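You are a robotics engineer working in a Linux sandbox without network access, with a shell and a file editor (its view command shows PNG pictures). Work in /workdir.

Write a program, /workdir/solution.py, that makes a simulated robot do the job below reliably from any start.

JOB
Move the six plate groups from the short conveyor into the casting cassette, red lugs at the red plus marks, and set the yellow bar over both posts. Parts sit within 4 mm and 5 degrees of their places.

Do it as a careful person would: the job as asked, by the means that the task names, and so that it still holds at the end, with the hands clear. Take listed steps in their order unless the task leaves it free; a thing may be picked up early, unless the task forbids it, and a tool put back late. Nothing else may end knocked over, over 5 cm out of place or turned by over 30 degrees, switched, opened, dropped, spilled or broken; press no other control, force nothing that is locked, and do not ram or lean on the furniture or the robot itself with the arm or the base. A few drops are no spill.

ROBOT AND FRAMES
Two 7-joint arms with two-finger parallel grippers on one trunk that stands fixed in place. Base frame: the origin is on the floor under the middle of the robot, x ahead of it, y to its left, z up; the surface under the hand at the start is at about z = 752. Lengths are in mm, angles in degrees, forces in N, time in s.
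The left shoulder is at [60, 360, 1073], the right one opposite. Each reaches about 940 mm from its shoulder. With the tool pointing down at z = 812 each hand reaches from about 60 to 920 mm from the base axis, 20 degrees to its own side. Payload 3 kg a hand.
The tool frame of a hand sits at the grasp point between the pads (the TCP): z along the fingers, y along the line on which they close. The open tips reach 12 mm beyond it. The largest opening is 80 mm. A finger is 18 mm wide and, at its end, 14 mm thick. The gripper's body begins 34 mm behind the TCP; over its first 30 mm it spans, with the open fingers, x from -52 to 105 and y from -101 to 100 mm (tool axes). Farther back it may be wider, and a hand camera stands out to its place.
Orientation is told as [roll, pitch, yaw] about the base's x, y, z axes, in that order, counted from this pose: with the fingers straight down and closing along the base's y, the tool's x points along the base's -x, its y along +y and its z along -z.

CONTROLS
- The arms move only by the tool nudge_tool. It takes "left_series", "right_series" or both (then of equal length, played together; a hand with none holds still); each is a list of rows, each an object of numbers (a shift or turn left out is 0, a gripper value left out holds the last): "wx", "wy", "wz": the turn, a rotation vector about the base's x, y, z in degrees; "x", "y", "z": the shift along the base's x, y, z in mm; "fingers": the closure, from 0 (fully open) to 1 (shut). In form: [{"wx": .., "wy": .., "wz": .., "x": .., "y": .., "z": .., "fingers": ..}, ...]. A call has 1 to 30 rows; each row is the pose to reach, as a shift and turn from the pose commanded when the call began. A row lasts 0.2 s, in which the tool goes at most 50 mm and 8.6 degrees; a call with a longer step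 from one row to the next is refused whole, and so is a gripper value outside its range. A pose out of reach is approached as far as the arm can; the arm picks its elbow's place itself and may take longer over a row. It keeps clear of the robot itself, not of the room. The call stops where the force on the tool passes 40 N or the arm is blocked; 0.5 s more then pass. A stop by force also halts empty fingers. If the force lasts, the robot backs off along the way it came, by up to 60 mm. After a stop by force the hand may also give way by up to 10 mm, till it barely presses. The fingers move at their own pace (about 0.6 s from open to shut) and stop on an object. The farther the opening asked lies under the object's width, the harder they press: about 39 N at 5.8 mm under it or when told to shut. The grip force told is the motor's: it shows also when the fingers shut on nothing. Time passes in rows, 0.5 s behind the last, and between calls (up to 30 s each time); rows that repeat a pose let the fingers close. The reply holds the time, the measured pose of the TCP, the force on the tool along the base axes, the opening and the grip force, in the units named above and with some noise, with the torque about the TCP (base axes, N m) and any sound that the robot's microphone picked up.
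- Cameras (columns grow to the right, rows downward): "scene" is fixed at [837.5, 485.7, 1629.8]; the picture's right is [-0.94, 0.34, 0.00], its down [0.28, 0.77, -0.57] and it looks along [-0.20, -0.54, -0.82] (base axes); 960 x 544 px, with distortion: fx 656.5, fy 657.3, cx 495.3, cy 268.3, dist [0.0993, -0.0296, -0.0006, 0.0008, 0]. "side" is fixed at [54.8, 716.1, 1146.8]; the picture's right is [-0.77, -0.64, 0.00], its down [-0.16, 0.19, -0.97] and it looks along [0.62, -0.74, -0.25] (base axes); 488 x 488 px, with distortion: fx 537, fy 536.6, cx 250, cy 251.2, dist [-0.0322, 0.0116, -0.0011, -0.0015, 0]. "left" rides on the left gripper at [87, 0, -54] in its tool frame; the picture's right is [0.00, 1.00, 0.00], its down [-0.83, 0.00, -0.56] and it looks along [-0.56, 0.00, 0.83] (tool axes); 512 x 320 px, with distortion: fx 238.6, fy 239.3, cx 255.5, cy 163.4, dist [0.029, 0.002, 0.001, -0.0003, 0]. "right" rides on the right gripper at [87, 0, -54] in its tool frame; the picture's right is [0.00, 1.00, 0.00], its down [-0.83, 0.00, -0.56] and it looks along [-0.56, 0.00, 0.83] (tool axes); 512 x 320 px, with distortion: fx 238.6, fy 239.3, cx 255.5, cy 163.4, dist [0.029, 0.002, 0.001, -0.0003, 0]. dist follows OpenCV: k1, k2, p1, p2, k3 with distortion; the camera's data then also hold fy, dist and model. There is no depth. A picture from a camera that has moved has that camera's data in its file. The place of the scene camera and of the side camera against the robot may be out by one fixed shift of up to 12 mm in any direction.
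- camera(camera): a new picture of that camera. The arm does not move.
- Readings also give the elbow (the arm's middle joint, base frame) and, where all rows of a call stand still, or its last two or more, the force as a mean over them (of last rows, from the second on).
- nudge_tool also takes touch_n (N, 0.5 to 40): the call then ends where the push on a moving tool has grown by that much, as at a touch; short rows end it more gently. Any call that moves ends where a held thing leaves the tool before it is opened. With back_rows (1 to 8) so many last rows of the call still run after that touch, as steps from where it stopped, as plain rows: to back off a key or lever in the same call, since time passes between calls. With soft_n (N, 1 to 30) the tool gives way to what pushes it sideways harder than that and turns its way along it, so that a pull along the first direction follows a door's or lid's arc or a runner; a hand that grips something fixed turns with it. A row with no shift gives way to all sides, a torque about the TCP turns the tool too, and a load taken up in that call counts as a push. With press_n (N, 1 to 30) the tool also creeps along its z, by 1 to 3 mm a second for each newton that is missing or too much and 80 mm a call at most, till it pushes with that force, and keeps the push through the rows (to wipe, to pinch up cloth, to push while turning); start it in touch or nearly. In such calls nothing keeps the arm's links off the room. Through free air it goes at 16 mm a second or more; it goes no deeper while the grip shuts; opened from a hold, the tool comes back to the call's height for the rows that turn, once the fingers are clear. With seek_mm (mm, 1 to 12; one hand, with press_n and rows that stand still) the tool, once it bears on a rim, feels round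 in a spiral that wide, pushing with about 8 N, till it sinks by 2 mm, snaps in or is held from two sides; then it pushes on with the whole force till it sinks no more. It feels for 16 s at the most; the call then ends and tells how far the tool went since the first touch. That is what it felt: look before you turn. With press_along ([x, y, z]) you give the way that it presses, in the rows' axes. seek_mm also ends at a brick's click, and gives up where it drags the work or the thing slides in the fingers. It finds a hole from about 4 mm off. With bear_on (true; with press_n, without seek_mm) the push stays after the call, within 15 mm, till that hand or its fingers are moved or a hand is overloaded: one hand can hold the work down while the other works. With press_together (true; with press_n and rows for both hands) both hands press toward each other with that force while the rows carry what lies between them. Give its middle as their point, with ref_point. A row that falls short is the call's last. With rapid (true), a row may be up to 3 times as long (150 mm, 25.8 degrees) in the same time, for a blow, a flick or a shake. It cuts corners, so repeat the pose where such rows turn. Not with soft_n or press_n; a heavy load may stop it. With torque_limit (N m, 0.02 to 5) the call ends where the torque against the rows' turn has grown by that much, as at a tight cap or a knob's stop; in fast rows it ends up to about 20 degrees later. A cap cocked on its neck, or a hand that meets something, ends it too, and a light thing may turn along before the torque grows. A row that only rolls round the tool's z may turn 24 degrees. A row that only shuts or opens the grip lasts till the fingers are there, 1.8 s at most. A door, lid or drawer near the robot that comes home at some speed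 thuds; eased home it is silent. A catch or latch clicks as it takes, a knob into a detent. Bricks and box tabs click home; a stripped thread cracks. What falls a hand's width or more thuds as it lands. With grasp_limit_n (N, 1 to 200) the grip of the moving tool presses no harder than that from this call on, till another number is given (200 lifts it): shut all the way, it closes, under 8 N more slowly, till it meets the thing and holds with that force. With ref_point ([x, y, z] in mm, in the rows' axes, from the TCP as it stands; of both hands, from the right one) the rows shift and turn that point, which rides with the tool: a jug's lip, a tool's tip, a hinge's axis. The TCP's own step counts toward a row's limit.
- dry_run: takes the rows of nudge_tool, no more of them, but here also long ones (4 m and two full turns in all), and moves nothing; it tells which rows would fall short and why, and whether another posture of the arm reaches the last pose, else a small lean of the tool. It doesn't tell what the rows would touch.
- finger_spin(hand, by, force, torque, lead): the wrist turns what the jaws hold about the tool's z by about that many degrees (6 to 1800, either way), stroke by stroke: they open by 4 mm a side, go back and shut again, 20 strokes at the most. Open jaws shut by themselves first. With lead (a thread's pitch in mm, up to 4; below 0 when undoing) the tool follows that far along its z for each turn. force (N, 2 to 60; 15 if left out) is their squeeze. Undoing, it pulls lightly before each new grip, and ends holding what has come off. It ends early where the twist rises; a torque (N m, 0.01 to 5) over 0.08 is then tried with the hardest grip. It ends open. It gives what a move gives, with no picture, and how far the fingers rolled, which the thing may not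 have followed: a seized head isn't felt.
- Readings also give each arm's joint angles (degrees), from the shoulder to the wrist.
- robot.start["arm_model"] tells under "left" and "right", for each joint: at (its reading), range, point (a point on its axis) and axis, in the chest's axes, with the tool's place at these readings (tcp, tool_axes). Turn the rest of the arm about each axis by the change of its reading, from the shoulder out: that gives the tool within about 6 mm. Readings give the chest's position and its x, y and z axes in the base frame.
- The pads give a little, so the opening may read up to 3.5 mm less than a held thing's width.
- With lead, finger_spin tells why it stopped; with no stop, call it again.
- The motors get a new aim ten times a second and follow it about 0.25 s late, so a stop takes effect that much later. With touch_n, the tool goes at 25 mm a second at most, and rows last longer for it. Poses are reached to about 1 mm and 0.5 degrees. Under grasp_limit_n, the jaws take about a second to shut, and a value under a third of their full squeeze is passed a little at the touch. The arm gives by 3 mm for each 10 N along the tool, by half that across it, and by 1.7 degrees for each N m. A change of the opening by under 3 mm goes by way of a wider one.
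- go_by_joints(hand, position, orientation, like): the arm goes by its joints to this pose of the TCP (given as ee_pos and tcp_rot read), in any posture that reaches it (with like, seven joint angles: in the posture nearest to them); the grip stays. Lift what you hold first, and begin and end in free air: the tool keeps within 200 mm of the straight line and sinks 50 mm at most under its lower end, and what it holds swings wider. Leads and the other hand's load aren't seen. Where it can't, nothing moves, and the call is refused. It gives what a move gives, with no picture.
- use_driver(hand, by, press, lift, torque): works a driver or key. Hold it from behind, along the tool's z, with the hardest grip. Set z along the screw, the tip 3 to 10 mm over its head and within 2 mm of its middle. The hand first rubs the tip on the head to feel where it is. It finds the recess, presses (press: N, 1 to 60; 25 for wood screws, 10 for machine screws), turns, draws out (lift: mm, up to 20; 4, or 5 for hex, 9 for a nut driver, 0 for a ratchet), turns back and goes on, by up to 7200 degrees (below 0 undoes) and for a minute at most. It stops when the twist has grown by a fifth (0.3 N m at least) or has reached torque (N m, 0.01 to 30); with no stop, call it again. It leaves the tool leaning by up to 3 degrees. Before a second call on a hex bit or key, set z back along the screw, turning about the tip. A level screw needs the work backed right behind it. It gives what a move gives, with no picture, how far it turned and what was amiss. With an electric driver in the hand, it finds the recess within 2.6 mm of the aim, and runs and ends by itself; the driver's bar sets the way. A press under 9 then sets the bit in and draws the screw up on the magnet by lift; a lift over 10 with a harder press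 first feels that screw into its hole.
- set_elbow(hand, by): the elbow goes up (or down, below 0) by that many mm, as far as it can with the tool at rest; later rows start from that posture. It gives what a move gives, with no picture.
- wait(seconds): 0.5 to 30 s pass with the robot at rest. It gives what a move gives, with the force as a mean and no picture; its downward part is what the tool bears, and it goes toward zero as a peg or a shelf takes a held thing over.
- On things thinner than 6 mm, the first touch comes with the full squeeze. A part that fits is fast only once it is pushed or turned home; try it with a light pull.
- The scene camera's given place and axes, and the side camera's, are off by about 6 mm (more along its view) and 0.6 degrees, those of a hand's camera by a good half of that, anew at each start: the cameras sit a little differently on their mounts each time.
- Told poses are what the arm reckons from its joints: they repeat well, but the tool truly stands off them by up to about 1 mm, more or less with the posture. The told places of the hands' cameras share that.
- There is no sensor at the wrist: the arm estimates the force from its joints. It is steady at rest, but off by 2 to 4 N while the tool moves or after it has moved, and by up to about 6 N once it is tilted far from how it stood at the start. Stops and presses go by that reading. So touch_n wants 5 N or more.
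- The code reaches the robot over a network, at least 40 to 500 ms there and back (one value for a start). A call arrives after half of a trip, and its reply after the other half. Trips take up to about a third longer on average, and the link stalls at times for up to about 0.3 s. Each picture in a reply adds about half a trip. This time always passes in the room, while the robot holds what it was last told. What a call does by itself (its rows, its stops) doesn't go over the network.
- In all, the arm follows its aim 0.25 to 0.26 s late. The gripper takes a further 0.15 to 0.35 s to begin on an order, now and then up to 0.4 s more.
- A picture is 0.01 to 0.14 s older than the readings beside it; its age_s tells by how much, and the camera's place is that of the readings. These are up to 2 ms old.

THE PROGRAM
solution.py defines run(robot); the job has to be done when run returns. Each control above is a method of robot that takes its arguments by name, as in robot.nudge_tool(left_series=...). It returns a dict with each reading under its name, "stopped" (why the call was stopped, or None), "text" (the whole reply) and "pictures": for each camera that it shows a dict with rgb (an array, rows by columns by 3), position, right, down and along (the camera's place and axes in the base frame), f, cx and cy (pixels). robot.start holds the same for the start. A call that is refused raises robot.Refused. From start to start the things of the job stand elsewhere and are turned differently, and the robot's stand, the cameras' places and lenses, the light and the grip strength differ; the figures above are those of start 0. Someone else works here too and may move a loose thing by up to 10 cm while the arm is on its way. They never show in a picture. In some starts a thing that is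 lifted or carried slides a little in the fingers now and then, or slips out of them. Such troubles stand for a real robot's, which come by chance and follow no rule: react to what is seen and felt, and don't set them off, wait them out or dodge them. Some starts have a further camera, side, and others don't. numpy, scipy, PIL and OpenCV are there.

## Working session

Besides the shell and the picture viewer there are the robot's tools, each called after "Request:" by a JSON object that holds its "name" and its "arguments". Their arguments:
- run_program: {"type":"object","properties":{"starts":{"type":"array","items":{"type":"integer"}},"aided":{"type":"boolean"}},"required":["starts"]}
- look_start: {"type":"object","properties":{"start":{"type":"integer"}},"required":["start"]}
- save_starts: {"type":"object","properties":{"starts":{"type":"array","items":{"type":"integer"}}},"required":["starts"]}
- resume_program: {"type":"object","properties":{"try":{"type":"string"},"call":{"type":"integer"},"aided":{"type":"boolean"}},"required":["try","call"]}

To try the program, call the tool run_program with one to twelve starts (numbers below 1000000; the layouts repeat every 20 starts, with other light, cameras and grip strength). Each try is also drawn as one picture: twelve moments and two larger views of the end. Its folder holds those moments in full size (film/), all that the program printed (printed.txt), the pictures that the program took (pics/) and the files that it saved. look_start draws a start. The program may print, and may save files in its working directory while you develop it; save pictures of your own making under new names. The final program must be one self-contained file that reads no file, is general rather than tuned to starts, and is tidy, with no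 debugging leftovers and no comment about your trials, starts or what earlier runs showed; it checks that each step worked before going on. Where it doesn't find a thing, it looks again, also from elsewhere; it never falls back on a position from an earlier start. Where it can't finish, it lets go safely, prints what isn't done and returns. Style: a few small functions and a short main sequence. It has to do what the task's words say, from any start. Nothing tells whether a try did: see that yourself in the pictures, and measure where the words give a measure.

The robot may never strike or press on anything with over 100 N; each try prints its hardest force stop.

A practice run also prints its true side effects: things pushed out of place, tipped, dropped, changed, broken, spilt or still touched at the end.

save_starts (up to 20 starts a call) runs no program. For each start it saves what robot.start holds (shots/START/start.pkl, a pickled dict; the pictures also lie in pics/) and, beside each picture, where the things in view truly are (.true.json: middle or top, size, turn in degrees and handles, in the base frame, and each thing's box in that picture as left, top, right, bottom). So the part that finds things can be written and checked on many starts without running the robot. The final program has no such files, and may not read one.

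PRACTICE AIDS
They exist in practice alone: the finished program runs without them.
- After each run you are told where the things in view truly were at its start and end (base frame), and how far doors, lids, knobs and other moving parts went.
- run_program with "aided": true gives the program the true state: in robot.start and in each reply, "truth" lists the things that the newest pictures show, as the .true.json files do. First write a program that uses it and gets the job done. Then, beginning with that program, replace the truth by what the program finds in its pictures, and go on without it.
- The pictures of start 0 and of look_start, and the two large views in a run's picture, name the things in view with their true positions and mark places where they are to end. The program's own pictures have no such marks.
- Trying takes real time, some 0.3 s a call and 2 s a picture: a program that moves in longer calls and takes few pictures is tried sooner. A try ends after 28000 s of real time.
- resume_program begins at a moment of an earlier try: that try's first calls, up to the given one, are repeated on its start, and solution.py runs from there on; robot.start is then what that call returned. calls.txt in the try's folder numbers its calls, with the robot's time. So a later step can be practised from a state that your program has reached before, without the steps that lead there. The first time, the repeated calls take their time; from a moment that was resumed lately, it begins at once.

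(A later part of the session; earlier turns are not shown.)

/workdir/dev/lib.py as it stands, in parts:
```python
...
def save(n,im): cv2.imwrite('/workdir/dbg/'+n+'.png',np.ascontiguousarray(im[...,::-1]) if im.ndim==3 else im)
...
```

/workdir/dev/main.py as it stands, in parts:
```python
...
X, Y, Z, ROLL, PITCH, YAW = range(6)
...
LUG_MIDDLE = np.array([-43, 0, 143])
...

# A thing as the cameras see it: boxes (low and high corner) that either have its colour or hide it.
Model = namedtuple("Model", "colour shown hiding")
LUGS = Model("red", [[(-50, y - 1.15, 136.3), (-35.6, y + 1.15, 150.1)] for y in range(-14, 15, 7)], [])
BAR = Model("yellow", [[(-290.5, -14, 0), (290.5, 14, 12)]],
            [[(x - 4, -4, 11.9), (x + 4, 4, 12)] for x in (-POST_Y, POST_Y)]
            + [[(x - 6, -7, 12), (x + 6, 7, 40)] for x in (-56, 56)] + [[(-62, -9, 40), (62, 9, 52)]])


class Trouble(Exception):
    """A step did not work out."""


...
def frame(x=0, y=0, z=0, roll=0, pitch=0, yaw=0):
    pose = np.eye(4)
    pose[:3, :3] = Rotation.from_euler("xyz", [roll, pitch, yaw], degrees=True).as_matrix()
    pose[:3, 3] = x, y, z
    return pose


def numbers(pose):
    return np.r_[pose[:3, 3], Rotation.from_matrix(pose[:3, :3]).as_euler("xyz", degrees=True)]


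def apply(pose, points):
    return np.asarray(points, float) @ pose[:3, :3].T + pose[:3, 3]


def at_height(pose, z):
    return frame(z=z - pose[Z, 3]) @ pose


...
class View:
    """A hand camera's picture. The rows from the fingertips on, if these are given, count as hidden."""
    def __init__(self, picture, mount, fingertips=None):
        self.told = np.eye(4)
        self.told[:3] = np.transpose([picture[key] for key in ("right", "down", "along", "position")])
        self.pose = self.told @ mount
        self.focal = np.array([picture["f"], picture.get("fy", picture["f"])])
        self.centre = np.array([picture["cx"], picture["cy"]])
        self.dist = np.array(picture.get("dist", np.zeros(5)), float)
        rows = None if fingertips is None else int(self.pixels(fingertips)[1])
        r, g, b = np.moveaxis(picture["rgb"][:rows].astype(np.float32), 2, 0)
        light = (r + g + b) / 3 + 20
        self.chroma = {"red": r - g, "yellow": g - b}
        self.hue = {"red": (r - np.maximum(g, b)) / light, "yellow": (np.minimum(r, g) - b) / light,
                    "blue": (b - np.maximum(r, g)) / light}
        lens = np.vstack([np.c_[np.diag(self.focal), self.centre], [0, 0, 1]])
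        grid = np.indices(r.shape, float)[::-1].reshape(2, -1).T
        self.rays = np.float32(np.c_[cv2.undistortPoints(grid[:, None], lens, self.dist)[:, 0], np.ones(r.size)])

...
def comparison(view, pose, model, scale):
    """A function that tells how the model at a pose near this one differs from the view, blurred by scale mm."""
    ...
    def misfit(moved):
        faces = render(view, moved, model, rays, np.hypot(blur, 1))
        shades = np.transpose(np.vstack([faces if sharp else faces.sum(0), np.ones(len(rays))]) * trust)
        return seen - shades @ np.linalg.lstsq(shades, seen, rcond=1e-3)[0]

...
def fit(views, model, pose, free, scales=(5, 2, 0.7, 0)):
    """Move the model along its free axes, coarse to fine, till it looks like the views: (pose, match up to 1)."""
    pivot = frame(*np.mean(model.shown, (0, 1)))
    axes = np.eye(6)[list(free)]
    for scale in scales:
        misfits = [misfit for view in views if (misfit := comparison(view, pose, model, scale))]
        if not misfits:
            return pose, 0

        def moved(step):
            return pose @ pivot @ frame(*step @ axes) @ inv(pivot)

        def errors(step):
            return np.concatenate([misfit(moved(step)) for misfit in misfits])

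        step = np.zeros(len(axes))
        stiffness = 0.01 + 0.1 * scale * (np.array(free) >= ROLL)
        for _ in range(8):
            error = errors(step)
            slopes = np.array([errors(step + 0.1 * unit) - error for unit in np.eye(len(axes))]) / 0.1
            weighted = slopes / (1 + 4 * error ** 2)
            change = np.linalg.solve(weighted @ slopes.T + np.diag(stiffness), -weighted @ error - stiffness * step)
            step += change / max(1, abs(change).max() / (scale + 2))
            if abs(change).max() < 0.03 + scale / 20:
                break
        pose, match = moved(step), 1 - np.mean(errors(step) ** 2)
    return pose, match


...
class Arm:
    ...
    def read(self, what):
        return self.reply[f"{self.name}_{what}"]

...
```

```bash
cd /workdir && cat dev/mont.py; cat dev/t7.py | head -60; cat > dev/t8.py <<'EOF'
import pickle, sys, numpy as np, cv2
from PIL import Image
L = pickle.load(open('runs/009_start0/log.pkl','rb'))
ims=[L[i]['pic']['rgb'] for i in (21,29,22,32)]
m=np.vstack([np.hstack(ims[:2]),np.hstack(ims[2:])])
Image.fromarray(cv2.resize(m,None,fx=1.5,fy=1.5,interpolation=cv2.INTER_CUBIC)).save('dbg/m.png')
EOF
python dev/t8.py
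```

```text
import pickle,cv2,numpy as np,sys
L=pickle.load(open(sys.argv[1]+'/log.pkl','rb'))
sel=sys.argv[2].split(',') if len(sys.argv)>2 else None
ims=[]
for i,e in enumerate(L):
    if sel and e['tag'] not in sel and str(i) not in sel: continue
    m=e['pic']['rgb'][...,::-1].copy()
    m=cv2.resize(m,(512,320),interpolation=cv2.INTER_AREA)
    cv2.putText(m,f"{i} {e['tag']}",(5,22),0,0.7,(0,255,255),2); ims.append(m)
n=4 if len(ims)>6 else 3
while len(ims)%n: ims.append(ims[0]*0)
cv2.imwrite('/workdir/dbg/m.png',np.vstack([np.hstack(ims[r*n:r*n+n]) for r in range(len(ims)//n)]))
import pickle,sys,time; sys.path.insert(0,'/workdir/dev')
from main import *
np.set_printoptions(suppress=True,linewidth=200)
cal=pickle.load(open('/workdir/dev/cal.pkl','rb'))
def V(e,m=None): return View(e['pic'],np.eye(4) if m is None else m[e['cam']],apply(frame(*e['pose']),(-14,0,-12)))
import main
_bm=best_match
def bm(*a):
    r=_bm(*a); S.append(round(float(r[0]),2)); return r
main.best_match=bm
for run,(c,m,sides) in list(cal.items())[1:]:
    L=pickle.load(open(f'/workdir/runs/{run}/log.pkl','rb')); t=time.time(); S=[]
    print(run,numbers(find_cassette([V(e) for e in L[:2]])[0]).round(),S,round(time.time()-t,1),V(L[0]).hue['red'].shape,V(L[1]).hue['red'].shape)
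    for i,e in enumerate(L):
        if e['tag'] in('over','end') and e['cam']=='left':
            views=[V(f,m) for f in L[i:i+2]]; t=time.time(); S=[]
            b=find_bar(views,c); T=[t for t in e['truth'] if 'hold' in t['name']][0]
            print('   ',e['tag'],(apply(b,(0,0,26))-T['centre']).round(1),numbers(b)[3:].round(1),T['yaw'],S,round(time.time()-t,1),[sits_in(views,c@frame(y=y,yaw=180*(s>0))) for s,y in zip(sides,POCKET_Y)].count(True))
        if e['tag'] in('shiftshut','barheld'):
            H=frame(*e['pose']); b,s=fit([V(e,m)],BAR,H@frame(z=-44),(X,Y,Z),scales=(5,2,0)); print('   ',e['tag'],numbers(inv(H)@b)[:3].round(1),round(s,2))
```

View /workdir/dbg/m.png

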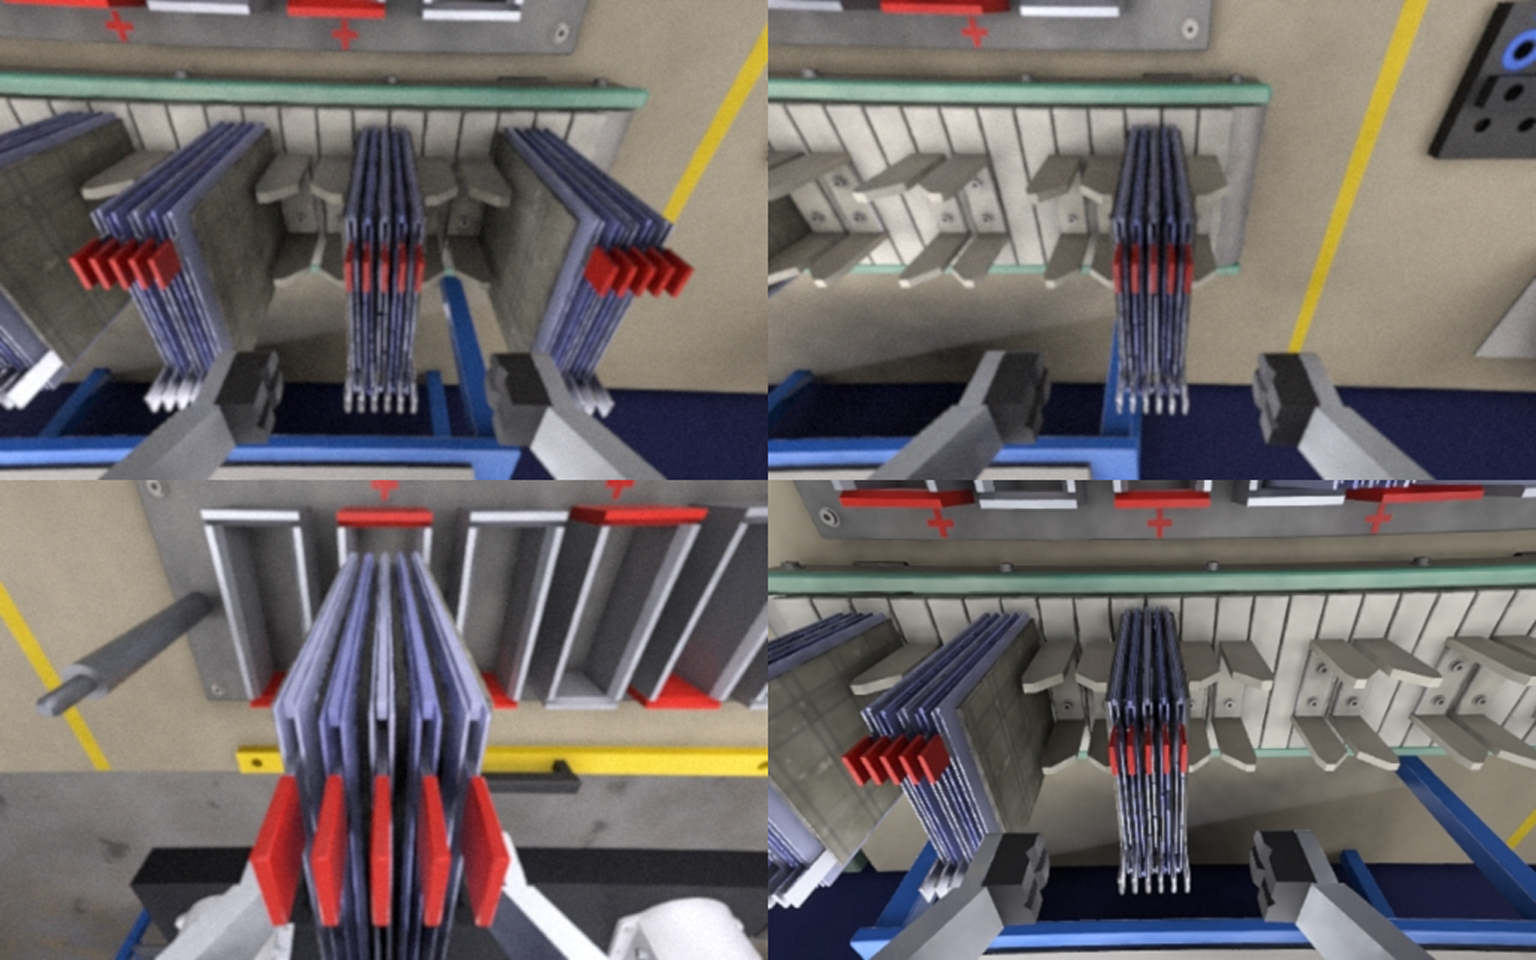

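```bash
cd /workdir && python - <<'EOF'
import pickle,glob,collections
for r in sorted(glob.glob('runs/00[678]_*')):
    try: L=pickle.load(open(r+'/log.pkl','rb'))
    except Exception as e: print(r,e); continue
    tl=[(i,e['tag'],[ (t['centre'],t['yaw'],t['tilt']) for t in (e.get('truth') or []) if 'plate group' in t['name'] and t['tilt']>3]) for i,e in enumerate(L)]
    print(r,dict(collections.Counter(e['tag'] for e in L)))
    for t in tl:
        if t[2]: print('    ',t)
EOF
```

```text
runs/006_start0 {'survey': 2, 'calib': 10, 'pre': 6, 'open': 6, 'shut': 6, 'held': 6, 'placed': 6, 'bar': 2, 'lean': 5, 'barpre': 1, 'baropen': 1, 'barshut': 1, 'barheld': 2, 'bardown': 1, 'end': 2}
     (15, 'held', [([558.0, -200.0, 891.0], 180.0, 18)])
     (16, 'placed', [([596.0, -200.0, 844.0], -179.0, 55)])
     (17, 'pre', [([596.0, -200.0, 844.0], -179.0, 55)])
     (18, 'open', [([596.0, -200.0, 844.0], -179.0, 55)])
     (19, 'shut', [([596.0, -200.0, 844.0], -179.0, 55)])
     (20, 'held', [([596.0, -200.0, 844.0], -179.0, 55)])
     (21, 'placed', [([596.0, -200.0, 844.0], -179.0, 55)])
     (22, 'pre', [([596.0, -200.0, 844.0], -179.0, 55)])
     (23, 'open', [([596.0, -200.0, 844.0], -179.0, 55)])
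     (24, 'shut', [([596.0, -200.0, 844.0], -179.0, 55)])
     (25, 'held', [([596.0, -200.0, 844.0], -179.0, 55)])
     (26, 'placed', [([596.0, -200.0, 844.0], -179.0, 55)])
     (27, 'pre', [([596.0, -200.0, 844.0], -179.0, 55)])
     (28, 'open', [([596.0, -200.0, 844.0], -179.0, 55)])
     (29, 'shut', [([596.0, -200.0, 844.0], -179.0, 55)])
     (30, 'held', [([596.0, -200.0, 844.0], -179.0, 55)])
     (31, 'placed', [([596.0, -200.0, 844.0], -179.0, 55)])
     (32, 'pre', [([596.0, -200.0, 844.0], -179.0, 55)])
     (33, 'open', [([596.0, -200.0, 844.0], -179.0, 55)])
     (34, 'shut', [([596.0, -200.0, 844.0], -179.0, 55)])
     (35, 'held', [([596.0, -200.0, 844.0], -179.0, 55)])
     (36, 'placed', [([596.0, -200.0, 844.0], -179.0, 55)])
     (37, 'pre', [([596.0, -200.0, 844.0], -179.0, 55)])
     (38, 'open', [([596.0, -200.0, 844.0], -179.0, 55)])
     (39, 'shut', [([596.0, -200.0, 844.0], -179.0, 55)])
     (40, 'held', [([597.0, 200.0, 892.0], 0.0, 23), ([596.0, -200.0, 844.0], -179.0, 55)])
     (41, 'placed', [([560.0, 200.0, 841.0], 1.0, 59), ([596.0, -200.0, 844.0], -179.0, 55)])
     (42, 'bar', [([560.0, 200.0, 841.0], 1.0, 59), ([596.0, -200.0, 844.0], -179.0, 55)])
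     (43, 'lean', [([560.0, 200.0, 841.0], 1.0, 59), ([596.0, -200.0, 844.0], -179.0, 55)])
     (44, 'lean', [([560.0, 200.0, 841.0], 1.0, 59), ([596.0, -200.0, 844.0], -179.0, 55)])
     (45, 'lean', [([560.0, 200.0, 841.0], 1.0, 59), ([596.0, -200.0, 844.0], -179.0, 55)])
     (46, 'lean', [([560.0, 200.0, 841.0], 1.0, 59), ([596.0, -200.0, 844.0], -179.0, 55)])
     (47, 'lean', [([560.0, 200.0, 841.0], 1.0, 59), ([596.0, -200.0, 844.0], -179.0, 55)])
     (48, 'bar', [([560.0, 200.0, 841.0], 1.0, 59), ([596.0, -200.0, 844.0], -179.0, 55)])
     (49, 'barpre', [([560.0, 200.0, 841.0], 1.0, 59), ([596.0, -200.0, 844.0], -179.0, 55)])
     (50, 'baropen', [([560.0, 200.0, 841.0], 1.0, 59), ([596.0, -200.0, 844.0], -179.0, 55)])
     (51, 'barshut', [([560.0, 200.0, 841.0], 1.0, 59), ([596.0, -200.0, 844.0], -179.0, 55)])
     (52, 'barheld', [([560.0, 200.0, 841.0], 1.0, 59), ([596.0, -200.0, 844.0], -179.0, 55)])
     (53, 'barheld', [([560.0, 200.0, 841.0], 1.0, 59), ([596.0, -200.0, 844.0], -179.0, 55)])
     (54, 'bardown', [([560.0, 200.0, 841.0], 1.0, 59), ([596.0, -200.0, 844.0], -179.0, 55)])
     (55, 'end', [([560.0, 200.0, 841.0], 1.0, 59), ([596.0, -200.0, 844.0], -179.0, 55)])
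     (56, 'end', [([560.0, 200.0, 841.0], 1.0, 59), ([596.0, -200.0, 844.0], -179.0, 55)])
runs/006_start12 {'survey': 2, 'calib': 10, 'pre': 3, 'open': 3, 'shut': 3, 'held': 3, 'placed': 2, 'lost': 2}
runs/007_start1 {'survey': 2, 'bar': 1, 'barshut': 1, 'barheld': 1, 'end': 1}
runs/007_start12 {'survey': 2, 'bar': 1, 'barshut': 1, 'barheld': 1, 'end': 1}
runs/007_start2 {'survey': 2, 'bar': 1, 'barshut': 1, 'barheld': 1, 'end': 1}
runs/007_start3 {'survey': 2, 'bar': 1, 'barshut': 1, 'barheld': 1, 'end': 1}
runs/007_start4 {'survey': 2, 'lost': 2, 'moved': 5, 'slid': 1, 'bar': 1, 'barshut': 1, 'barheld': 1, 'end': 1}
     (4, 'moved', [([-269.0, -464.0, 59.0], 110.0, 90)])
     (5, 'moved', [([-269.0, -464.0, 59.0], 110.0, 90)])
     (6, 'moved', [([-269.0, -464.0, 59.0], 110.0, 90)])
     (7, 'moved', [([-269.0, -464.0, 59.0], 110.0, 90)])
     (8, 'moved', [([-269.0, -464.0, 59.0], 110.0, 90)])
     (9, 'slid', [([-269.0, -464.0, 59.0], 110.0, 90)])
     (10, 'bar', [([536.0, 50.0, 847.0], 0.0, 29), ([-269.0, -464.0, 59.0], 110.0, 90)])
     (11, 'barshut', [([536.0, 50.0, 847.0], 0.0, 29), ([-269.0, -464.0, 59.0], 110.0, 90)])
     (12, 'barheld', [([536.0, 50.0, 847.0], 0.0, 29), ([-269.0, -464.0, 59.0], 110.0, 90)])
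     (13, 'end', [([536.0, 50.0, 847.0], 0.0, 29), ([-269.0, -464.0, 59.0], 110.0, 90)])
runs/007_start5 {'survey': 2, 'bar': 1, 'barshut': 1, 'barheld': 1, 'end': 1}
runs/007_start6 {'survey': 2, 'bar': 1, 'barshut': 1, 'barheld': 1, 'end': 1}
runs/007_start7 {'survey': 2, 'bar': 1, 'barshut': 1, 'barheld': 1, 'end': 1}
runs/008_start10 {'survey': 2, 'over': 2, 'calib': 8, 'shiftlook': 1, 'shiftpre': 1, 'shiftshut': 1, 'pre': 2, 'shut': 2, 'held': 2, 'placed': 2, 'full': 2, 'barlook': 1, 'barpre': 1, 'barshut': 1, 'barheld': 1, 'end': 2}
runs/008_start11 {'survey': 2, 'over': 2, 'calib': 8, 'shiftlook': 1, 'shiftpre': 1, 'shiftshut': 1, 'pre': 2, 'shut': 2, 'held': 3, 'placed': 2, 'lost': 1, 'lostover': 2, 'badover': 2}
     (27, 'badover', [([415.0, 98.0, 847.0], 0.0, 29)])
     (28, 'badover', [([415.0, 98.0, 847.0], 0.0, 29)])
runs/008_start12 {'survey': 2, 'over': 2, 'calib': 8, 'shiftlook': 1, 'shiftpre': 1, 'shiftshut': 1, 'pre': 2, 'shut': 2, 'held': 2, 'placed': 2, 'full': 2, 'barlook': 1, 'barpre': 1, 'barshut': 1, 'barheld': 1, 'end': 2}
runs/008_start4 {'survey': 2, 'over': 2, 'calib': 8, 'shiftlook': 1, 'shiftpre': 1, 'shiftshut': 1, 'pre': 1, 'shut': 1, 'lost': 1, 'lostover': 2}
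     (17, 'lost', [([534.0, -350.0, 850.0], 0.0, 9)])
     (18, 'lostover', [([534.0, -350.0, 850.0], 0.0, 9)])
     (19, 'lostover', [([534.0, -350.0, 850.0], 0.0, 9)])
runs/008_start8 {'survey': 2, 'over': 2, 'calib': 8, 'shiftlook': 1, 'shiftpre': 1, 'shiftshut': 1, 'pre': 2, 'shut': 2, 'held': 2, 'placed': 2, 'full': 2, 'barlook': 1, 'barpre': 1, 'barshut': 1, 'barheld': 1, 'end': 2}
runs/008_start9 {'survey': 2, 'over': 2, 'calib': 8, 'shiftlook': 1, 'shiftpre': 1, 'shiftshut': 1, 'pre': 3, 'shut': 3, 'held': 3, 'placed': 2, 'lost': 2, 'lostover': 4, 'badover': 2}
     (32, 'badover', [([485.0, 20.0, 847.0], -179.0, 29)])
     (33, 'badover', [([485.0, 20.0, 847.0], -179.0, 29)])
```

```bash
cd /workdir && python - <<'EOF'
import pickle
cal=pickle.load(open('dev/cal.pkl','rb'))
L=pickle.load(open('runs/009_start0/log.pkl','rb')); cal['009_start0']=L[0]['cal']; pickle.dump(cal,open('dev/cal.pkl','wb')); print(cal.keys())
EOF
cat > dev/t8.py <<'EOF'
import pickle,sys,time; sys.path.insert(0,'/workdir/dev')
from main import *
import main
np.set_printoptions(suppress=True,linewidth=200)
cal=pickle.load(open('/workdir/dev/cal.pkl','rb'))
def V(e,m=None,cut=True):
    v=View(e['pic'],np.eye(4) if m is None else m[e['cam']],apply(frame(*e['pose']),(-14,0,-12)) if cut else None)
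    r,g,b=np.moveaxis(e['pic']['rgb'][:v.hue['red'].shape[0]].astype(np.float32),2,0)
    v.chroma['blue']=CH(r,g,b)
    return v
def fit2(views, models, pose, free, scales=(5, 2, 0.7, 0)):
    pivot = frame(*np.mean(models[0].shown, (0, 1)))
    axes = np.eye(6)[list(free)]
    for scale in scales:
        groups = [[misfit for view in views if (misfit := comparison(view, pose, model, max(scale, MINS*(k>0))))] for k,model in enumerate(models)]
        misfits=sum(groups,[])
        if not groups[0]: return pose, [0,0]
        def moved(step): return pose @ pivot @ frame(*step @ axes) @ inv(pivot)
        def errors(step): return np.concatenate([misfit(moved(step)) for misfit in misfits])
        step = np.zeros(len(axes))
        stiffness = 0.01 + 0.1 * scale * (np.array(free) >= ROLL)
        for _ in range(8):
            error = errors(step)
            slopes = np.array([errors(step + 0.1 * unit) - error for unit in np.eye(len(axes))]) / 0.1
            weighted = slopes / (1 + 4 * error ** 2)
            change = np.linalg.solve(weighted @ slopes.T + np.diag(stiffness), -weighted @ error - stiffness * step)
            step += change / max(1, abs(change).max() / (scale + 2))
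            if abs(change).max() < 0.03 + scale / 20: break
        pose = moved(step)
    return pose, [round(float(1-np.mean(np.concatenate([m(pose) for m in g])**2)),2) if g else 0 for g in groups]
def truth_pose(t): return frame(*t['centre'],yaw=t['yaw'])@frame(z=-75.5)
def pres():
    for run,(c,m,sides) in cal.items():
        L=pickle.load(open(f'/workdir/runs/{run}/log.pkl','rb'))
        for i,e in enumerate(L):
            if e['tag']=='pre' or e['tag'].endswith('pick_group'):
                aim=apply(frame(*e['pose']),(45,0,-127))
                T=min([t for t in e['truth'] if 'plate group' in t['name']],key=lambda t:norm(t['centre']-aim))
                if T['tilt']<1: yield run,i,e,m,T
if __name__=='__main__':
  data=list(pres())
  for name,CH in dict(bg=lambda r,g,b:b-g, bmax=lambda r,g,b:b-np.maximum(r,g), rel=lambda r,g,b:(b-np.maximum(r,g))/(r+g+b+60)).items():
    for MINS in (2,):
      SEP=Model('blue',[[(-59,-17,0),(59,17,131)]],LUGS.shown)
      out=[]
      for run,i,e,m,T in data:
        P=truth_pose(T); G=P@frame(*LUG_MIDDLE)@frame(3,2,3,0,8,2)@frame(*-LUG_MIDDLE)
        p,s=fit2([V(e,m)],[LUGS,SEP],G,(X,Y,Z,PITCH,YAW))
        out.append(np.r_[apply(inv(P)@p,LUG_MIDDLE)-LUG_MIDDLE,numbers(inv(P)@p)[4:],s])
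      out=np.array(out); print(name,MINS,len(out),'\n mean',out.mean(0).round(2),'\n std',out.std(0).round(2),'\n min',out.min(0).round(2),'\n max',out.max(0).round(2))
EOF
time python dev/t8.py
```

```text
dict_keys(['006_start0', '008_start4', '008_start8', '008_start9', '008_start10', '008_start11', '008_start12', '009_start0'])
bg 2 26 
 mean [ 0.66  0.07  0.09  0.13 -0.09  0.96  0.85] 
 std [0.64 0.7  0.5  4.89 0.35 0.02 0.11] 
 min [-0.63 -1.03 -1.02 -1.16 -0.82  0.93  0.32] 
 max [ 1.48  1.61  1.03 24.58  1.07  0.98  0.91]
bmax 2 26 
 mean [ 0.52  0.07  0.22  0.81 -0.12  0.96  0.37] 
 std [0.62 0.71 0.48 4.64 0.36 0.02 0.07] 
 min [-0.77 -1.04 -0.87 -0.55 -0.84  0.93  0.2 ] 
 max [ 1.34  1.6   1.14 23.98  0.95  0.98  0.5 ]
rel 2 26 
 mean [ 0.59  0.07  0.16  0.56 -0.14  0.96  0.36] 
 std [0.63 0.7  0.47 4.51 0.35 0.02 0.06] 
 min [-0.7  -1.03 -0.95 -0.84 -0.85  0.93  0.19] 
 max [ 1.42  1.6   1.09 23.09  0.93  0.98  0.52]
real	0m20.989s
user	0m41.029s
sys	0m0.188s
```

```bash
cd /workdir && cat > dev/t9.py <<'EOF'
import t8
from t8 import *
t8.CH=lambda r,g,b:b-g; t8.MINS=2
SEP=Model('blue',[[(-59,-17,0),(59,17,131)]],LUGS.shown)
for run,i,e,m,T in pres():
    P=truth_pose(T); res=[]
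    for pit in (0,8,-15,15):
        G=P@frame(*LUG_MIDDLE)@frame(3,2,3,0,pit,2)@frame(*-LUG_MIDDLE)
        p,s=fit2([V(e,m)],[LUGS,SEP],G,(X,Y,Z,PITCH,YAW),scales=(10,5,2,.7,0)); res.append(round(numbers(inv(P)@p)[4],1))
    print(run,i,res,s)
print('overviews')
for run,(c,m,sides) in cal.items():
    L=pickle.load(open(f'/workdir/runs/{run}/log.pkl','rb'))
    sets=[L[i:i+2] for i,e in enumerate(L) if e['tag'] in('over','badover','lostover') and e['cam']=='left']
    if run.startswith('009'): sets=[L[10:14],L[17:21],L[41:45]]
    for es in sets:
        views=[V(e,m) for e in es]; res=[]
        for T in [t for t in es[0]['truth'] if 'plate group' in t['name']]:
            if T['tilt']>3:
                for sg in (1,-1):
                    P=frame(*T['centre'],yaw=T['yaw'])@frame(pitch=sg*T['tilt'])@frame(z=-75.5)
                    G=P@frame(*LUG_MIDDLE)@frame(3,2,3,0,-sg*T['tilt'],2)@frame(*-LUG_MIDDLE)
                    p,s=fit2(views,[LUGS,SEP],G,(X,Y,Z,PITCH,YAW),scales=(10,5,2,.7,0)); res.append(('TILT',sg*T['tilt'],round(numbers(p)[4],1),s))
                continue
            P=truth_pose(T); G=P@frame(*LUG_MIDDLE)@frame(3,2,3,0,0,2)@frame(*-LUG_MIDDLE)
            p,s=fit2(views,[LUGS,SEP],G,(X,Y,Z,PITCH,YAW))
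            _,s2=fit2(views,[LUGS,SEP],G@frame(*LUG_MIDDLE)@frame(yaw=180)@frame(*-LUG_MIDDLE),(X,Y,Z,PITCH,YAW))
            res.append((round(numbers(p)[4]),s,s2))
        print(run,es[0]['tag'],str(res).replace('np.float64',''))
EOF
cd dev && time python t9.py 2>&1 | sed 's/np.float64//g'
```

```text
006_start0 12 [(-1.2), (-1.0), (-1.1), (-1.1)] [0.98, 0.84]
006_start0 17 [(-1.2), (-1.1), (-1.1), (-1.1)] [0.98, 0.84]
006_start0 22 [(-0.8), (-0.7), (-0.8), (-0.7)] [0.98, 0.88]
006_start0 27 [(-0.9), (-0.9), (-0.9), (-0.9)] [0.94, 0.89]
006_start0 32 [(-0.9), (-1.0), (-0.9), (-0.9)] [0.93, 0.9]
006_start0 37 [(-0.7), (-0.6), (-0.8), (-0.7)] [0.94, 0.89]
008_start4 15 [(-0.9), (-0.9), (-0.8), (-0.9)] [0.97, 0.84]
008_start8 15 [(-0.6), (-0.6), (-0.6), (-0.6)] [0.97, 0.87]
008_start8 19 [(-0.6), (-0.7), (-0.7), (-0.7)] [0.98, 0.89]
008_start9 15 [(-0.9), (-0.9), (-1.0), (-0.9)] [0.98, 0.83]
008_start9 19 [(-1.1), (-1.0), (-0.9), (-0.9)] [0.97, 0.88]
008_start9 24 [(-0.7), (-0.7), (-0.6), (-0.6)] [0.98, 0.89]
008_start10 15 [(-1.0), (-1.0), (-1.2), (-1.0)] [0.97, 0.87]
008_start10 19 [(-1.0), (-0.9), (-1.0), (-0.9)] [0.95, 0.89]
008_start11 15 [(-1.1), (-1.0), (-1.1), (-1.1)] [0.95, 0.89]
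008_start11 19 [(-1.1), (-1.1), (-1.1), (-1.1)] [0.95, 0.9]
008_start12 15 [(24.5), (24.6), (0.3), (24.5)] [0.94, 0.34]
008_start12 19 [(-0.5), (-0.5), (-0.5), (-0.5)] [0.98, 0.9]
009_start0 21 [(-1.1), (-1.1), (-1.1), (-1.1)] [0.93, 0.87]
009_start0 24 [(-1.1), (-1.0), (-1.0), (-1.1)] [0.95, 0.87]
009_start0 25 [(-0.9), (-0.9), (-0.9), (-0.9)] [0.95, 0.9]
009_start0 28 [(-0.8), (-1.0), (-0.8), (-0.8)] [0.94, 0.68]
009_start0 29 [(-0.6), (-0.6), (-0.7), (-0.6)] [0.94, 0.88]
009_start0 32 [(-0.5), (-0.5), (-0.6), (-0.5)] [0.98, 0.86]
009_start0 35 [(-0.7), (-0.6), (-0.6), (-0.5)] [0.98, 0.85]
009_start0 38 [(-0.6), (-0.6), (-0.6), (-0.5)] [0.98, 0.87]
overviews
008_start4 over [(-2, [0.91, 0.35], [0.95, 0.1]), (-2, [0.96, 0.46], [0.96, 0.03]), (-1, [0.94, 0.3], [0.96, 0.01]), (-1, [0.93, 0.3], [0.95, 0.18]), (-1, [0.92, 0.47], [0.9, 0.05]), (-2, [0.91, 0.3], [0.95, 0.03])]
008_start4 lostover [(-2, [0.91, 0.36], [0.93, 0.13]), (-2, [0.95, 0.47], [0.93, 0.19]), (-1, [0.95, 0.31], [0.97, 0.01]), (-1, [0.94, 0.32], [0.96, 0.13]), (-2, [0.91, 0.46], [0.91, 0.04]), ('TILT', 9, (11.7), [0.94, 0.4]), ('TILT', -9, (11.8), [0.93, 0.43])]
008_start8 over [(-1, [0.92, 0.39], [0.91, 0.2]), (-1, [0.94, 0.49], [0.94, 0.05]), (-1, [0.92, 0.36], [0.95, 0.02]), (0, [0.93, 0.32], [0.94, 0.21]), (0, [0.88, 0.43], [0.88, 0.05]), (-1, [0.89, 0.3], [0.95, 0.08])]
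008_start9 over [(-1, [0.9, 0.42], [0.96, 0.07]), (-2, [0.95, 0.48], [0.93, 0.17]), (-1, [0.95, 0.34], [0.96, 0.02]), (-1, [0.95, 0.33], [0.97, 0.01]), (-1, [0.94, 0.48], [0.94, 0.04]), (-1, [0.94, 0.3], [0.96, 0.08])]
008_start9 lostover [(-1, [0.94, 0.48], [0.89, 0.26]), (-2, [0.89, 0.37], [0.95, 0.13]), (0, [0.97, 0.28], [0.98, 0.0]), (-3, [0.98, 0.16], [0.97, 0.11]), (1, [0.96, 0.38], [0.96, 0.0]), (-2, [0.94, 0.45], [0.91, 0.17])]
008_start9 lostover [(-1, [0.88, 0.42], [0.95, 0.08]), (-2, [0.93, 0.5], [0.91, 0.15]), (1, [0.98, 0.14], [0.98, 0.02]), (-3, [0.97, 0.17], [0.97, 0.13]), (1, [0.95, 0.35], [0.95, 0.0]), (-2, [0.94, 0.43], [0.93, 0.13])]
008_start9 badover [(-1, [0.88, 0.42], [0.96, 0.11]), (-2, [0.94, 0.5], [0.91, 0.08]), ('TILT', 29, (12.1), [0.31, 0.33]), ('TILT', -29, (-18.6), [0.86, 0.34]), (-3, [0.97, 0.19], [0.97, 0.11]), (1, [0.97, 0.36], [0.96, 0.0]), (-3, [0.93, 0.41], [0.92, 0.08])]
008_start10 over [(-1, [0.85, 0.4], [0.86, 0.05]), (-1, [0.87, 0.47], [0.87, 0.04]), (-1, [0.88, 0.35], [0.95, 0.01]), (-1, [0.84, 0.33], [0.93, 0.18]), (-1, [0.88, 0.45], [0.88, 0.05]), (-1, [0.87, 0.32], [0.95, 0.16])]
008_start11 over [(-2, [0.88, 0.4], [0.94, 0.17]), (-2, [0.9, 0.43], [0.89, 0.12]), (-1, [0.92, 0.3], [0.96, 0.01]), (-1, [0.91, 0.3], [0.96, 0.11]), (-2, [0.9, 0.45], [0.9, 0.03]), (-2, [0.89, 0.32], [0.94, 0.08])]
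008_start11 lostover [(1, [0.93, 0.49], [0.92, 0.0]), (-2, [0.92, 0.34], [0.91, 0.1]), (1, [0.98, 0.17], [0.98, 0.01]), (-2, [0.96, 0.18], [0.96, 0.11]), (1, [0.93, 0.39], [0.94, 0.06]), (-2, [0.9, 0.41], [0.87, 0.18])]
008_start11 badover [('TILT', 29, (23.2), [0.27, 0.29]), ('TILT', -29, (-28.4), [0.88, 0.42]), (-2, [0.92, 0.34], [0.92, 0.12]), (1, [0.98, 0.15], [0.98, 0.01]), (-3, [0.96, 0.19], [0.96, 0.13]), (1, [0.91, 0.36], [0.92, 0.05]), (-2, [0.89, 0.41], [0.83, 0.2])]
008_start12 over [(-2, [0.87, 0.32], [0.94, 0.14]), (-2, [0.88, 0.48], [0.9, 0.09]), (-17, [0.95, 0.09], [0.98, 0.02]), (-2, [0.88, 0.22], [0.98, 0.03]), (-1, [0.91, 0.43], [0.91, 0.04]), (-5, [0.81, 0.12], [0.96, 0.02])]
009_start0 make_room [(-1, [0.84, 0.29], [0.65, 0.06]), (-1, [0.88, 0.44], [0.88, 0.06]), (-1, [0.95, 0.23], [0.97, 0.01]), (-1, [0.96, 0.22], [0.97, 0.04]), (-1, [0.9, 0.43], [0.91, 0.05]), (0, [0.85, 0.25], [0.76, 0.05])]
009_start0 load_groups [(-1, [0.84, 0.29], [0.63, 0.06]), (-1, [0.87, 0.45], [0.83, 0.03]), (-1, [0.95, 0.23], [0.97, 0.01]), (-1, [0.96, 0.23], [0.97, 0.07]), (-2, [0.9, 0.43], [0.9, 0.06]), (-1, [0.89, 0.24], [0.82, 0.04])]
009_start0 load_groups [(-2, [0.87, 0.37], [0.84, 0.14]), (-1, [0.95, 0.21], [0.94, 0.12]), (0, [0.97, 0.11], [0.96, 0.04]), (-2, [0.98, 0.12], [0.97, 0.08]), (-1, [0.95, 0.23], [0.92, 0.09]), (0, [0.84, 0.35], [0.81, 0.34])]
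real	1m50.749s
user	3m33.727s
sys	0m0.632s
```

```bash
cd /workdir && python - <<'EOF'
s=open('dev/main.py').read()
s=s.replace('''# A thing as the cameras see it: boxes (low and high corner) that either have its colour or hide it.
Model = namedtuple("Model", "colour shown hiding")
LUGS = Model("red", [[(-50, y - 1.15, 136.3), (-35.6, y + 1.15, 150.1)] for y in range(-14, 15, 7)], [])
BAR = Model("yellow", [[(-290.5, -14, 0), (290.5, 14, 12)]],
''','''# A thing as the cameras see it: boxes (low and high corner) that either have its colour or hide it.
Model = namedtuple("Model", "colour pivot shown hiding")
LUGS = Model("red", LUG_MIDDLE, [[(-50, y - 1.15, 136.3), (-35.6, y + 1.15, 150.1)] for y in range(-14, 15, 7)], [])
SEPARATORS = Model("blue", LUG_MIDDLE, [[(-59, -17, 0), (59, 17, 131)]], LUGS.shown)
BAR = Model("yellow", (0, 0, 6), [[(-290.5, -14, 0), (290.5, 14, 12)]],
''')
s=s.replace('self.chroma = {"red": r - g, "yellow": g - b}','self.chroma = {"red": r - g, "yellow": g - b, "blue": b - g}')
s=s.replace('''    pivot = frame(*np.mean(model.shown, (0, 1)))
    axes''','''    axes''')
s=s.replace("return pose @ pivot @ frame(*step @ axes) @ inv(pivot)","return pose @ about(model.pivot, *step @ axes)")
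s=s.replace('''def at_height(''','''def about(point, *move, **named):
    return frame(*point) @ frame(*move, **named) @ frame(*np.negative(point))


def at_height(''')
s=s.replace("faces if sharp else faces.sum(0)","faces if sharp or (PERFACE and model is SEPARATORS) else faces.sum(0)")
s=s.replace("class Trouble(","PERFACE = True\nclass Trouble(")
open('dev/main.py','w').write(s)
EOF
cat > dev/t9.py <<'EOF'
import pickle,sys,time; sys.path.insert(0,'/workdir/dev')
from main import *
import main
np.set_printoptions(suppress=True,linewidth=200)
cal=pickle.load(open('/workdir/dev/cal.pkl','rb'))
def V(e,m=None,cut=True): return View(e['pic'],np.eye(4) if m is None else m[e['cam']],apply(frame(*e['pose']),(-14,0,-12)) if cut else None)
from t8 import pres, truth_pose
main.PERFACE=bool(int(sys.argv[1]))
def lean(views,G):
    R=[fit(views,SEPARATORS,G@about(LUG_MIDDLE,pitch=p,yaw=y),(PITCH,),scales=(5,3)) for y in (0,180) for p in (-50,-25,0,25,50)]
    a=max(R[:5],key=lambda r:r[1]); b=max(R[5:],key=lambda r:r[1])
    return int(round(numbers(a[0])[4])),round(float(a[1]),2),round(float(b[1]),2)
print([lean([V(e,m)],fit([V(e,m)],LUGS,truth_pose(T),(X,Y,Z,YAW))[0]) for run,i,e,m,T in pres()])
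for run,(c,m,sides) in cal.items():
    L=pickle.load(open(f'/workdir/runs/{run}/log.pkl','rb'))
    sets=[L[i:i+2] for i,e in enumerate(L) if e['tag'] in('over','badover','lostover') and e['cam']=='left']
    if run.startswith('009'): sets=[L[10:14],L[41:45]]
    for es in sets:
        views=[V(e,m) for e in es]; res=[]
        for T in [t for t in es[0]['truth'] if 'plate group' in t['name']]:
            pit={9:9,29:-29}.get(T['tilt'],0)
            P=frame(*T['centre'],yaw=T['yaw'])@frame(pitch=pit)@frame(z=-75.5)@about(LUG_MIDDLE,pitch=-pit)
            G,s=fit(views,LUGS,P,(X,Y,Z,YAW))
            res.append((f'T{pit} {s:.2f}',)*(pit!=0)+lean(views,G))
        print(run,es[0]['tag'],res)
EOF
cd dev && (OMP_NUM_THREADS=1 python t9.py 0 > /tmp/a0 2>&1 & OMP_NUM_THREADS=1 python t9.py 1 > /tmp/a1 2>&1; wait); cat /tmp/a0; echo; cat /tmp/a1
```

```text
[(-1, 0.88, 0.82), (-1, 0.86, 0.64), (-1, 0.92, 0.86), (-1, 0.93, 0.88), (-1, 0.91, 0.8), (0, 0.93, 0.86), (-1, 0.9, 0.83), (-1, 0.91, 0.85), (-1, 0.93, 0.85), (-1, 0.9, 0.85), (-1, 0.93, 0.85), (-1, 0.93, 0.87), (-1, 0.92, 0.86), (-1, 0.93, 0.85), (-1, 0.92, 0.84), (-1, 0.93, 0.85), (-11, 0.83, 0.37), (0, 0.94, 0.88), (-1, 0.89, 0.7), (-1, 0.93, 0.86), (-1, 0.94, 0.86), (5, 0.79, 0.64), (0, 0.92, 0.83), (0, 0.93, 0.87), (-1, 0.91, 0.82), (4, 0.85, 0.65)]
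008_start4 over [(8, 0.28, 0.29), (-2, 0.47, 0.45), (4, 0.4, 0.32), (-1, 0.33, 0.31), (3, 0.49, 0.47), (2, 0.29, 0.17)]
008_start4 lostover [(7, 0.32, 0.28), (-2, 0.48, 0.45), (5, 0.38, 0.33), (5, 0.34, 0.3), (3, 0.51, 0.47), ('T9 0.95', 11, 0.4, 0.31)]
008_start8 over [(4, 0.41, 0.27), (-1, 0.48, 0.47), (4, 0.41, 0.34), (4, 0.39, 0.3), (0, 0.44, 0.43), (2, 0.26, 0.17)]
008_start9 over [(-1, 0.35, 0.33), (0, 0.55, 0.49), (6, 0.37, 0.34), (6, 0.39, 0.33), (1, 0.55, 0.48), (1, 0.35, 0.19)]
008_start9 lostover [(2, 0.52, 0.45), (7, 0.34, 0.3), (0, 0.3, 0.25), (-19, 0.24, 0.15), (1, 0.38, 0.25), (-7, 0.52, 0.32)]
008_start9 lostover [(-1, 0.32, 0.32), (1, 0.57, 0.5), (-15, 0.15, 0.02), (-13, 0.34, 0.16), (1, 0.36, 0.24), (-7, 0.56, 0.3)]
008_start9 badover [(-1, 0.33, 0.31), (-2, 0.54, 0.5), ('T-29 0.88', -44, 0.41, 0.23), (-15, 0.34, 0.13), (1, 0.37, 0.25), (-6, 0.52, 0.29)]
008_start10 over [(5, 0.37, 0.32), (4, 0.51, 0.46), (7, 0.38, 0.32), (7, 0.35, 0.32), (2, 0.52, 0.45), (3, 0.33, 0.23)]
008_start11 over [(5, 0.38, 0.32), (3, 0.5, 0.46), (-1, 0.31, 0.32), (8, 0.35, 0.3), (3, 0.48, 0.46), (2, 0.39, 0.24)]
008_start11 lostover [(1, 0.52, 0.31), (-8, 0.41, 0.24), (-15, 0.19, 0.03), (-14, 0.33, 0.17), (1, 0.38, 0.23), (-6, 0.53, 0.31)]
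008_start11 badover [('T-29 0.90', -31, 0.55, 0.37), (-7, 0.45, 0.23), (1, 0.19, 0.04), (-13, 0.34, 0.16), (1, 0.36, 0.21), (-7, 0.52, 0.28)]
008_start12 over [(9, 0.24, 0.25), (0, 0.57, 0.51), (-57, 0.15, 0.04), (2, 0.35, 0.23), (4, 0.47, 0.44), (3, 0.15, 0.04)]
009_start0 make_room [(1, 0.31, 0.24), (-1, 0.5, 0.43), (0, 0.34, 0.21), (0, 0.33, 0.2), (-1, 0.5, 0.45), (0, 0.27, 0.2)]
009_start0 load_groups [(-1, 0.41, 0.26), (-7, 0.29, 0.25), (-3, 0.21, 0.04), (-6, 0.2, 0.15), (-2, 0.31, 0.15), (-8, 0.42, 0.34)]

[(-1, 0.9, 0.81), (-1, 0.86, 0.7), (-1, 0.93, 0.86), (0, 0.93, 0.87), (-1, 0.91, 0.8), (0, 0.93, 0.86), (-1, 0.9, 0.85), (-1, 0.92, 0.86), (-1, 0.93, 0.86), (-1, 0.89, 0.86), (-1, 0.93, 0.86), (-1, 0.93, 0.86), (-1, 0.92, 0.86), (-1, 0.93, 0.85), (-1, 0.92, 0.83), (-1, 0.93, 0.84), (-12, 0.85, 0.27), (0, 0.95, 0.88), (-1, 0.9, 0.74), (-1, 0.92, 0.89), (-1, 0.94, 0.85), (0, 0.8, 0.66), (0, 0.93, 0.83), (0, 0.93, 0.87), (0, 0.92, 0.84), (-1, 0.85, 0.6)]
008_start4 over [(4, 0.55, 0.38), (-2, 0.81, 0.58), (-2, 0.91, 0.67), (-2, 0.92, 0.64), (1, 0.8, 0.58), (-1, 0.73, 0.36)]
008_start4 lostover [(7, 0.52, 0.37), (-2, 0.82, 0.62), (-2, 0.92, 0.66), (-1, 0.92, 0.65), (0, 0.8, 0.57), ('T9 0.95', 9, 0.69, 0.39)]
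008_start8 over [(5, 0.54, 0.38), (1, 0.79, 0.61), (-1, 0.92, 0.68), (-1, 0.94, 0.68), (-1, 0.84, 0.61), (-1, 0.72, 0.36)]
008_start9 over [(-2, 0.63, 0.46), (-1, 0.83, 0.65), (-2, 0.94, 0.67), (-2, 0.95, 0.69), (-5, 0.83, 0.59), (0, 0.71, 0.37)]
008_start9 lostover [(4, 0.59, 0.48), (-3, 0.86, 0.61), (-1, 0.94, 0.62), (0, 0.79, 0.42), (1, 0.56, 0.28), (-1, 0.62, 0.37)]
008_start9 lostover [(-2, 0.63, 0.44), (-1, 0.92, 0.7), (0, 0.79, 0.35), (0, 0.77, 0.42), (0, 0.59, 0.3), (-10, 0.61, 0.34)]
008_start9 badover [(-2, 0.63, 0.46), (-2, 0.91, 0.69), ('T-29 0.88', -28, 0.86, 0.39), (-1, 0.81, 0.47), (0, 0.59, 0.3), (-1, 0.59, 0.35)]
008_start10 over [(-2, 0.56, 0.43), (-5, 0.83, 0.6), (-2, 0.93, 0.67), (-2, 0.94, 0.64), (-6, 0.81, 0.58), (0, 0.7, 0.42)]
008_start11 over [(-2, 0.56, 0.44), (-2, 0.79, 0.57), (-2, 0.91, 0.64), (-2, 0.91, 0.63), (-6, 0.81, 0.58), (-1, 0.7, 0.4)]
008_start11 lostover [(1, 0.61, 0.32), (-8, 0.57, 0.35), (1, 0.75, 0.31), (0, 0.75, 0.44), (1, 0.59, 0.3), (-10, 0.6, 0.34)]
008_start11 badover [('T-29 0.90', -31, 0.6, 0.21), (-7, 0.57, 0.35), (0, 0.75, 0.33), (0, 0.75, 0.43), (0, 0.58, 0.29), (-12, 0.58, 0.34)]
008_start12 over [(3, 0.59, 0.39), (-1, 0.83, 0.59), (3, 0.81, 0.42), (-1, 0.86, 0.53), (1, 0.77, 0.56), (0, 0.67, 0.3)]
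009_start0 make_room [(-2, 0.44, 0.35), (-1, 0.76, 0.57), (-1, 0.89, 0.59), (-1, 0.89, 0.59), (-1, 0.75, 0.57), (-2, 0.5, 0.36)]
009_start0 load_groups [(-1, 0.44, 0.27), (0, 0.57, 0.41), (1, 0.7, 0.33), (1, 0.65, 0.43), (0, 0.54, 0.37), (-39, 0.44, 0.33)]
```

```bash
cd /workdir && cat > dev/t10.py <<'EOF'
import pickle,sys,time; sys.path.insert(0,'/workdir/dev')
from main import *
from t8 import pres, truth_pose, cal
def V(e,m=None,cut=True): return View(e['pic'],np.eye(4) if m is None else m[e['cam']],apply(frame(*e['pose']),(-14,0,-12)) if cut else None)
from main import comparison
for run,i,e,m,T in pres():
    if run not in('008_start12','008_start11'): continue
    v=V(e,m); G=fit([v],LUGS,truth_pose(T),(X,Y,Z,YAW))[0]
    for sc in (3,1.5):
        print(run,i,sc,[round(float(1-np.mean(comparison(v,(g:=G@about(LUG_MIDDLE,pitch=p)),SEPARATORS,sc)(g)**2)),2) for p in range(-24,25,4)])
EOF
cd dev && python t10.py; cd .. && python dev/mont.py runs/008_start12 15,16,19; python dev/mont.py runs/008_start12 15,16,19
```

```text
008_start11 15 3 [0.65, 0.69, 0.71, 0.74, 0.81, 0.88, 0.92, 0.83, 0.72, 0.64, 0.53, 0.48, 0.43]
008_start11 15 1.5 [0.58, 0.65, 0.67, 0.67, 0.75, 0.81, 0.85, 0.76, 0.65, 0.56, 0.49, 0.4, 0.33]
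008_start11 19 3 [0.63, 0.69, 0.72, 0.75, 0.8, 0.89, 0.93, 0.82, 0.68, 0.64, 0.5, 0.49, 0.39]
008_start11 19 1.5 [0.58, 0.61, 0.64, 0.67, 0.75, 0.81, 0.86, 0.75, 0.61, 0.55, 0.42, 0.43, 0.32]
008_start12 15 3 [0.58, 0.66, 0.7, 0.75, 0.78, 0.8, 0.69, 0.54, 0.42, 0.43, 0.37, 0.35, 0.33]
008_start12 15 1.5 [0.53, 0.59, 0.63, 0.64, 0.72, 0.74, 0.66, 0.54, 0.37, 0.42, 0.38, 0.32, 0.3]
008_start12 19 3 [0.67, 0.71, 0.73, 0.75, 0.81, 0.89, 0.95, 0.87, 0.77, 0.69, 0.61, 0.53, 0.47]
008_start12 19 1.5 [0.59, 0.64, 0.66, 0.7, 0.72, 0.81, 0.85, 0.78, 0.66, 0.55, 0.5, 0.41, 0.37]
```

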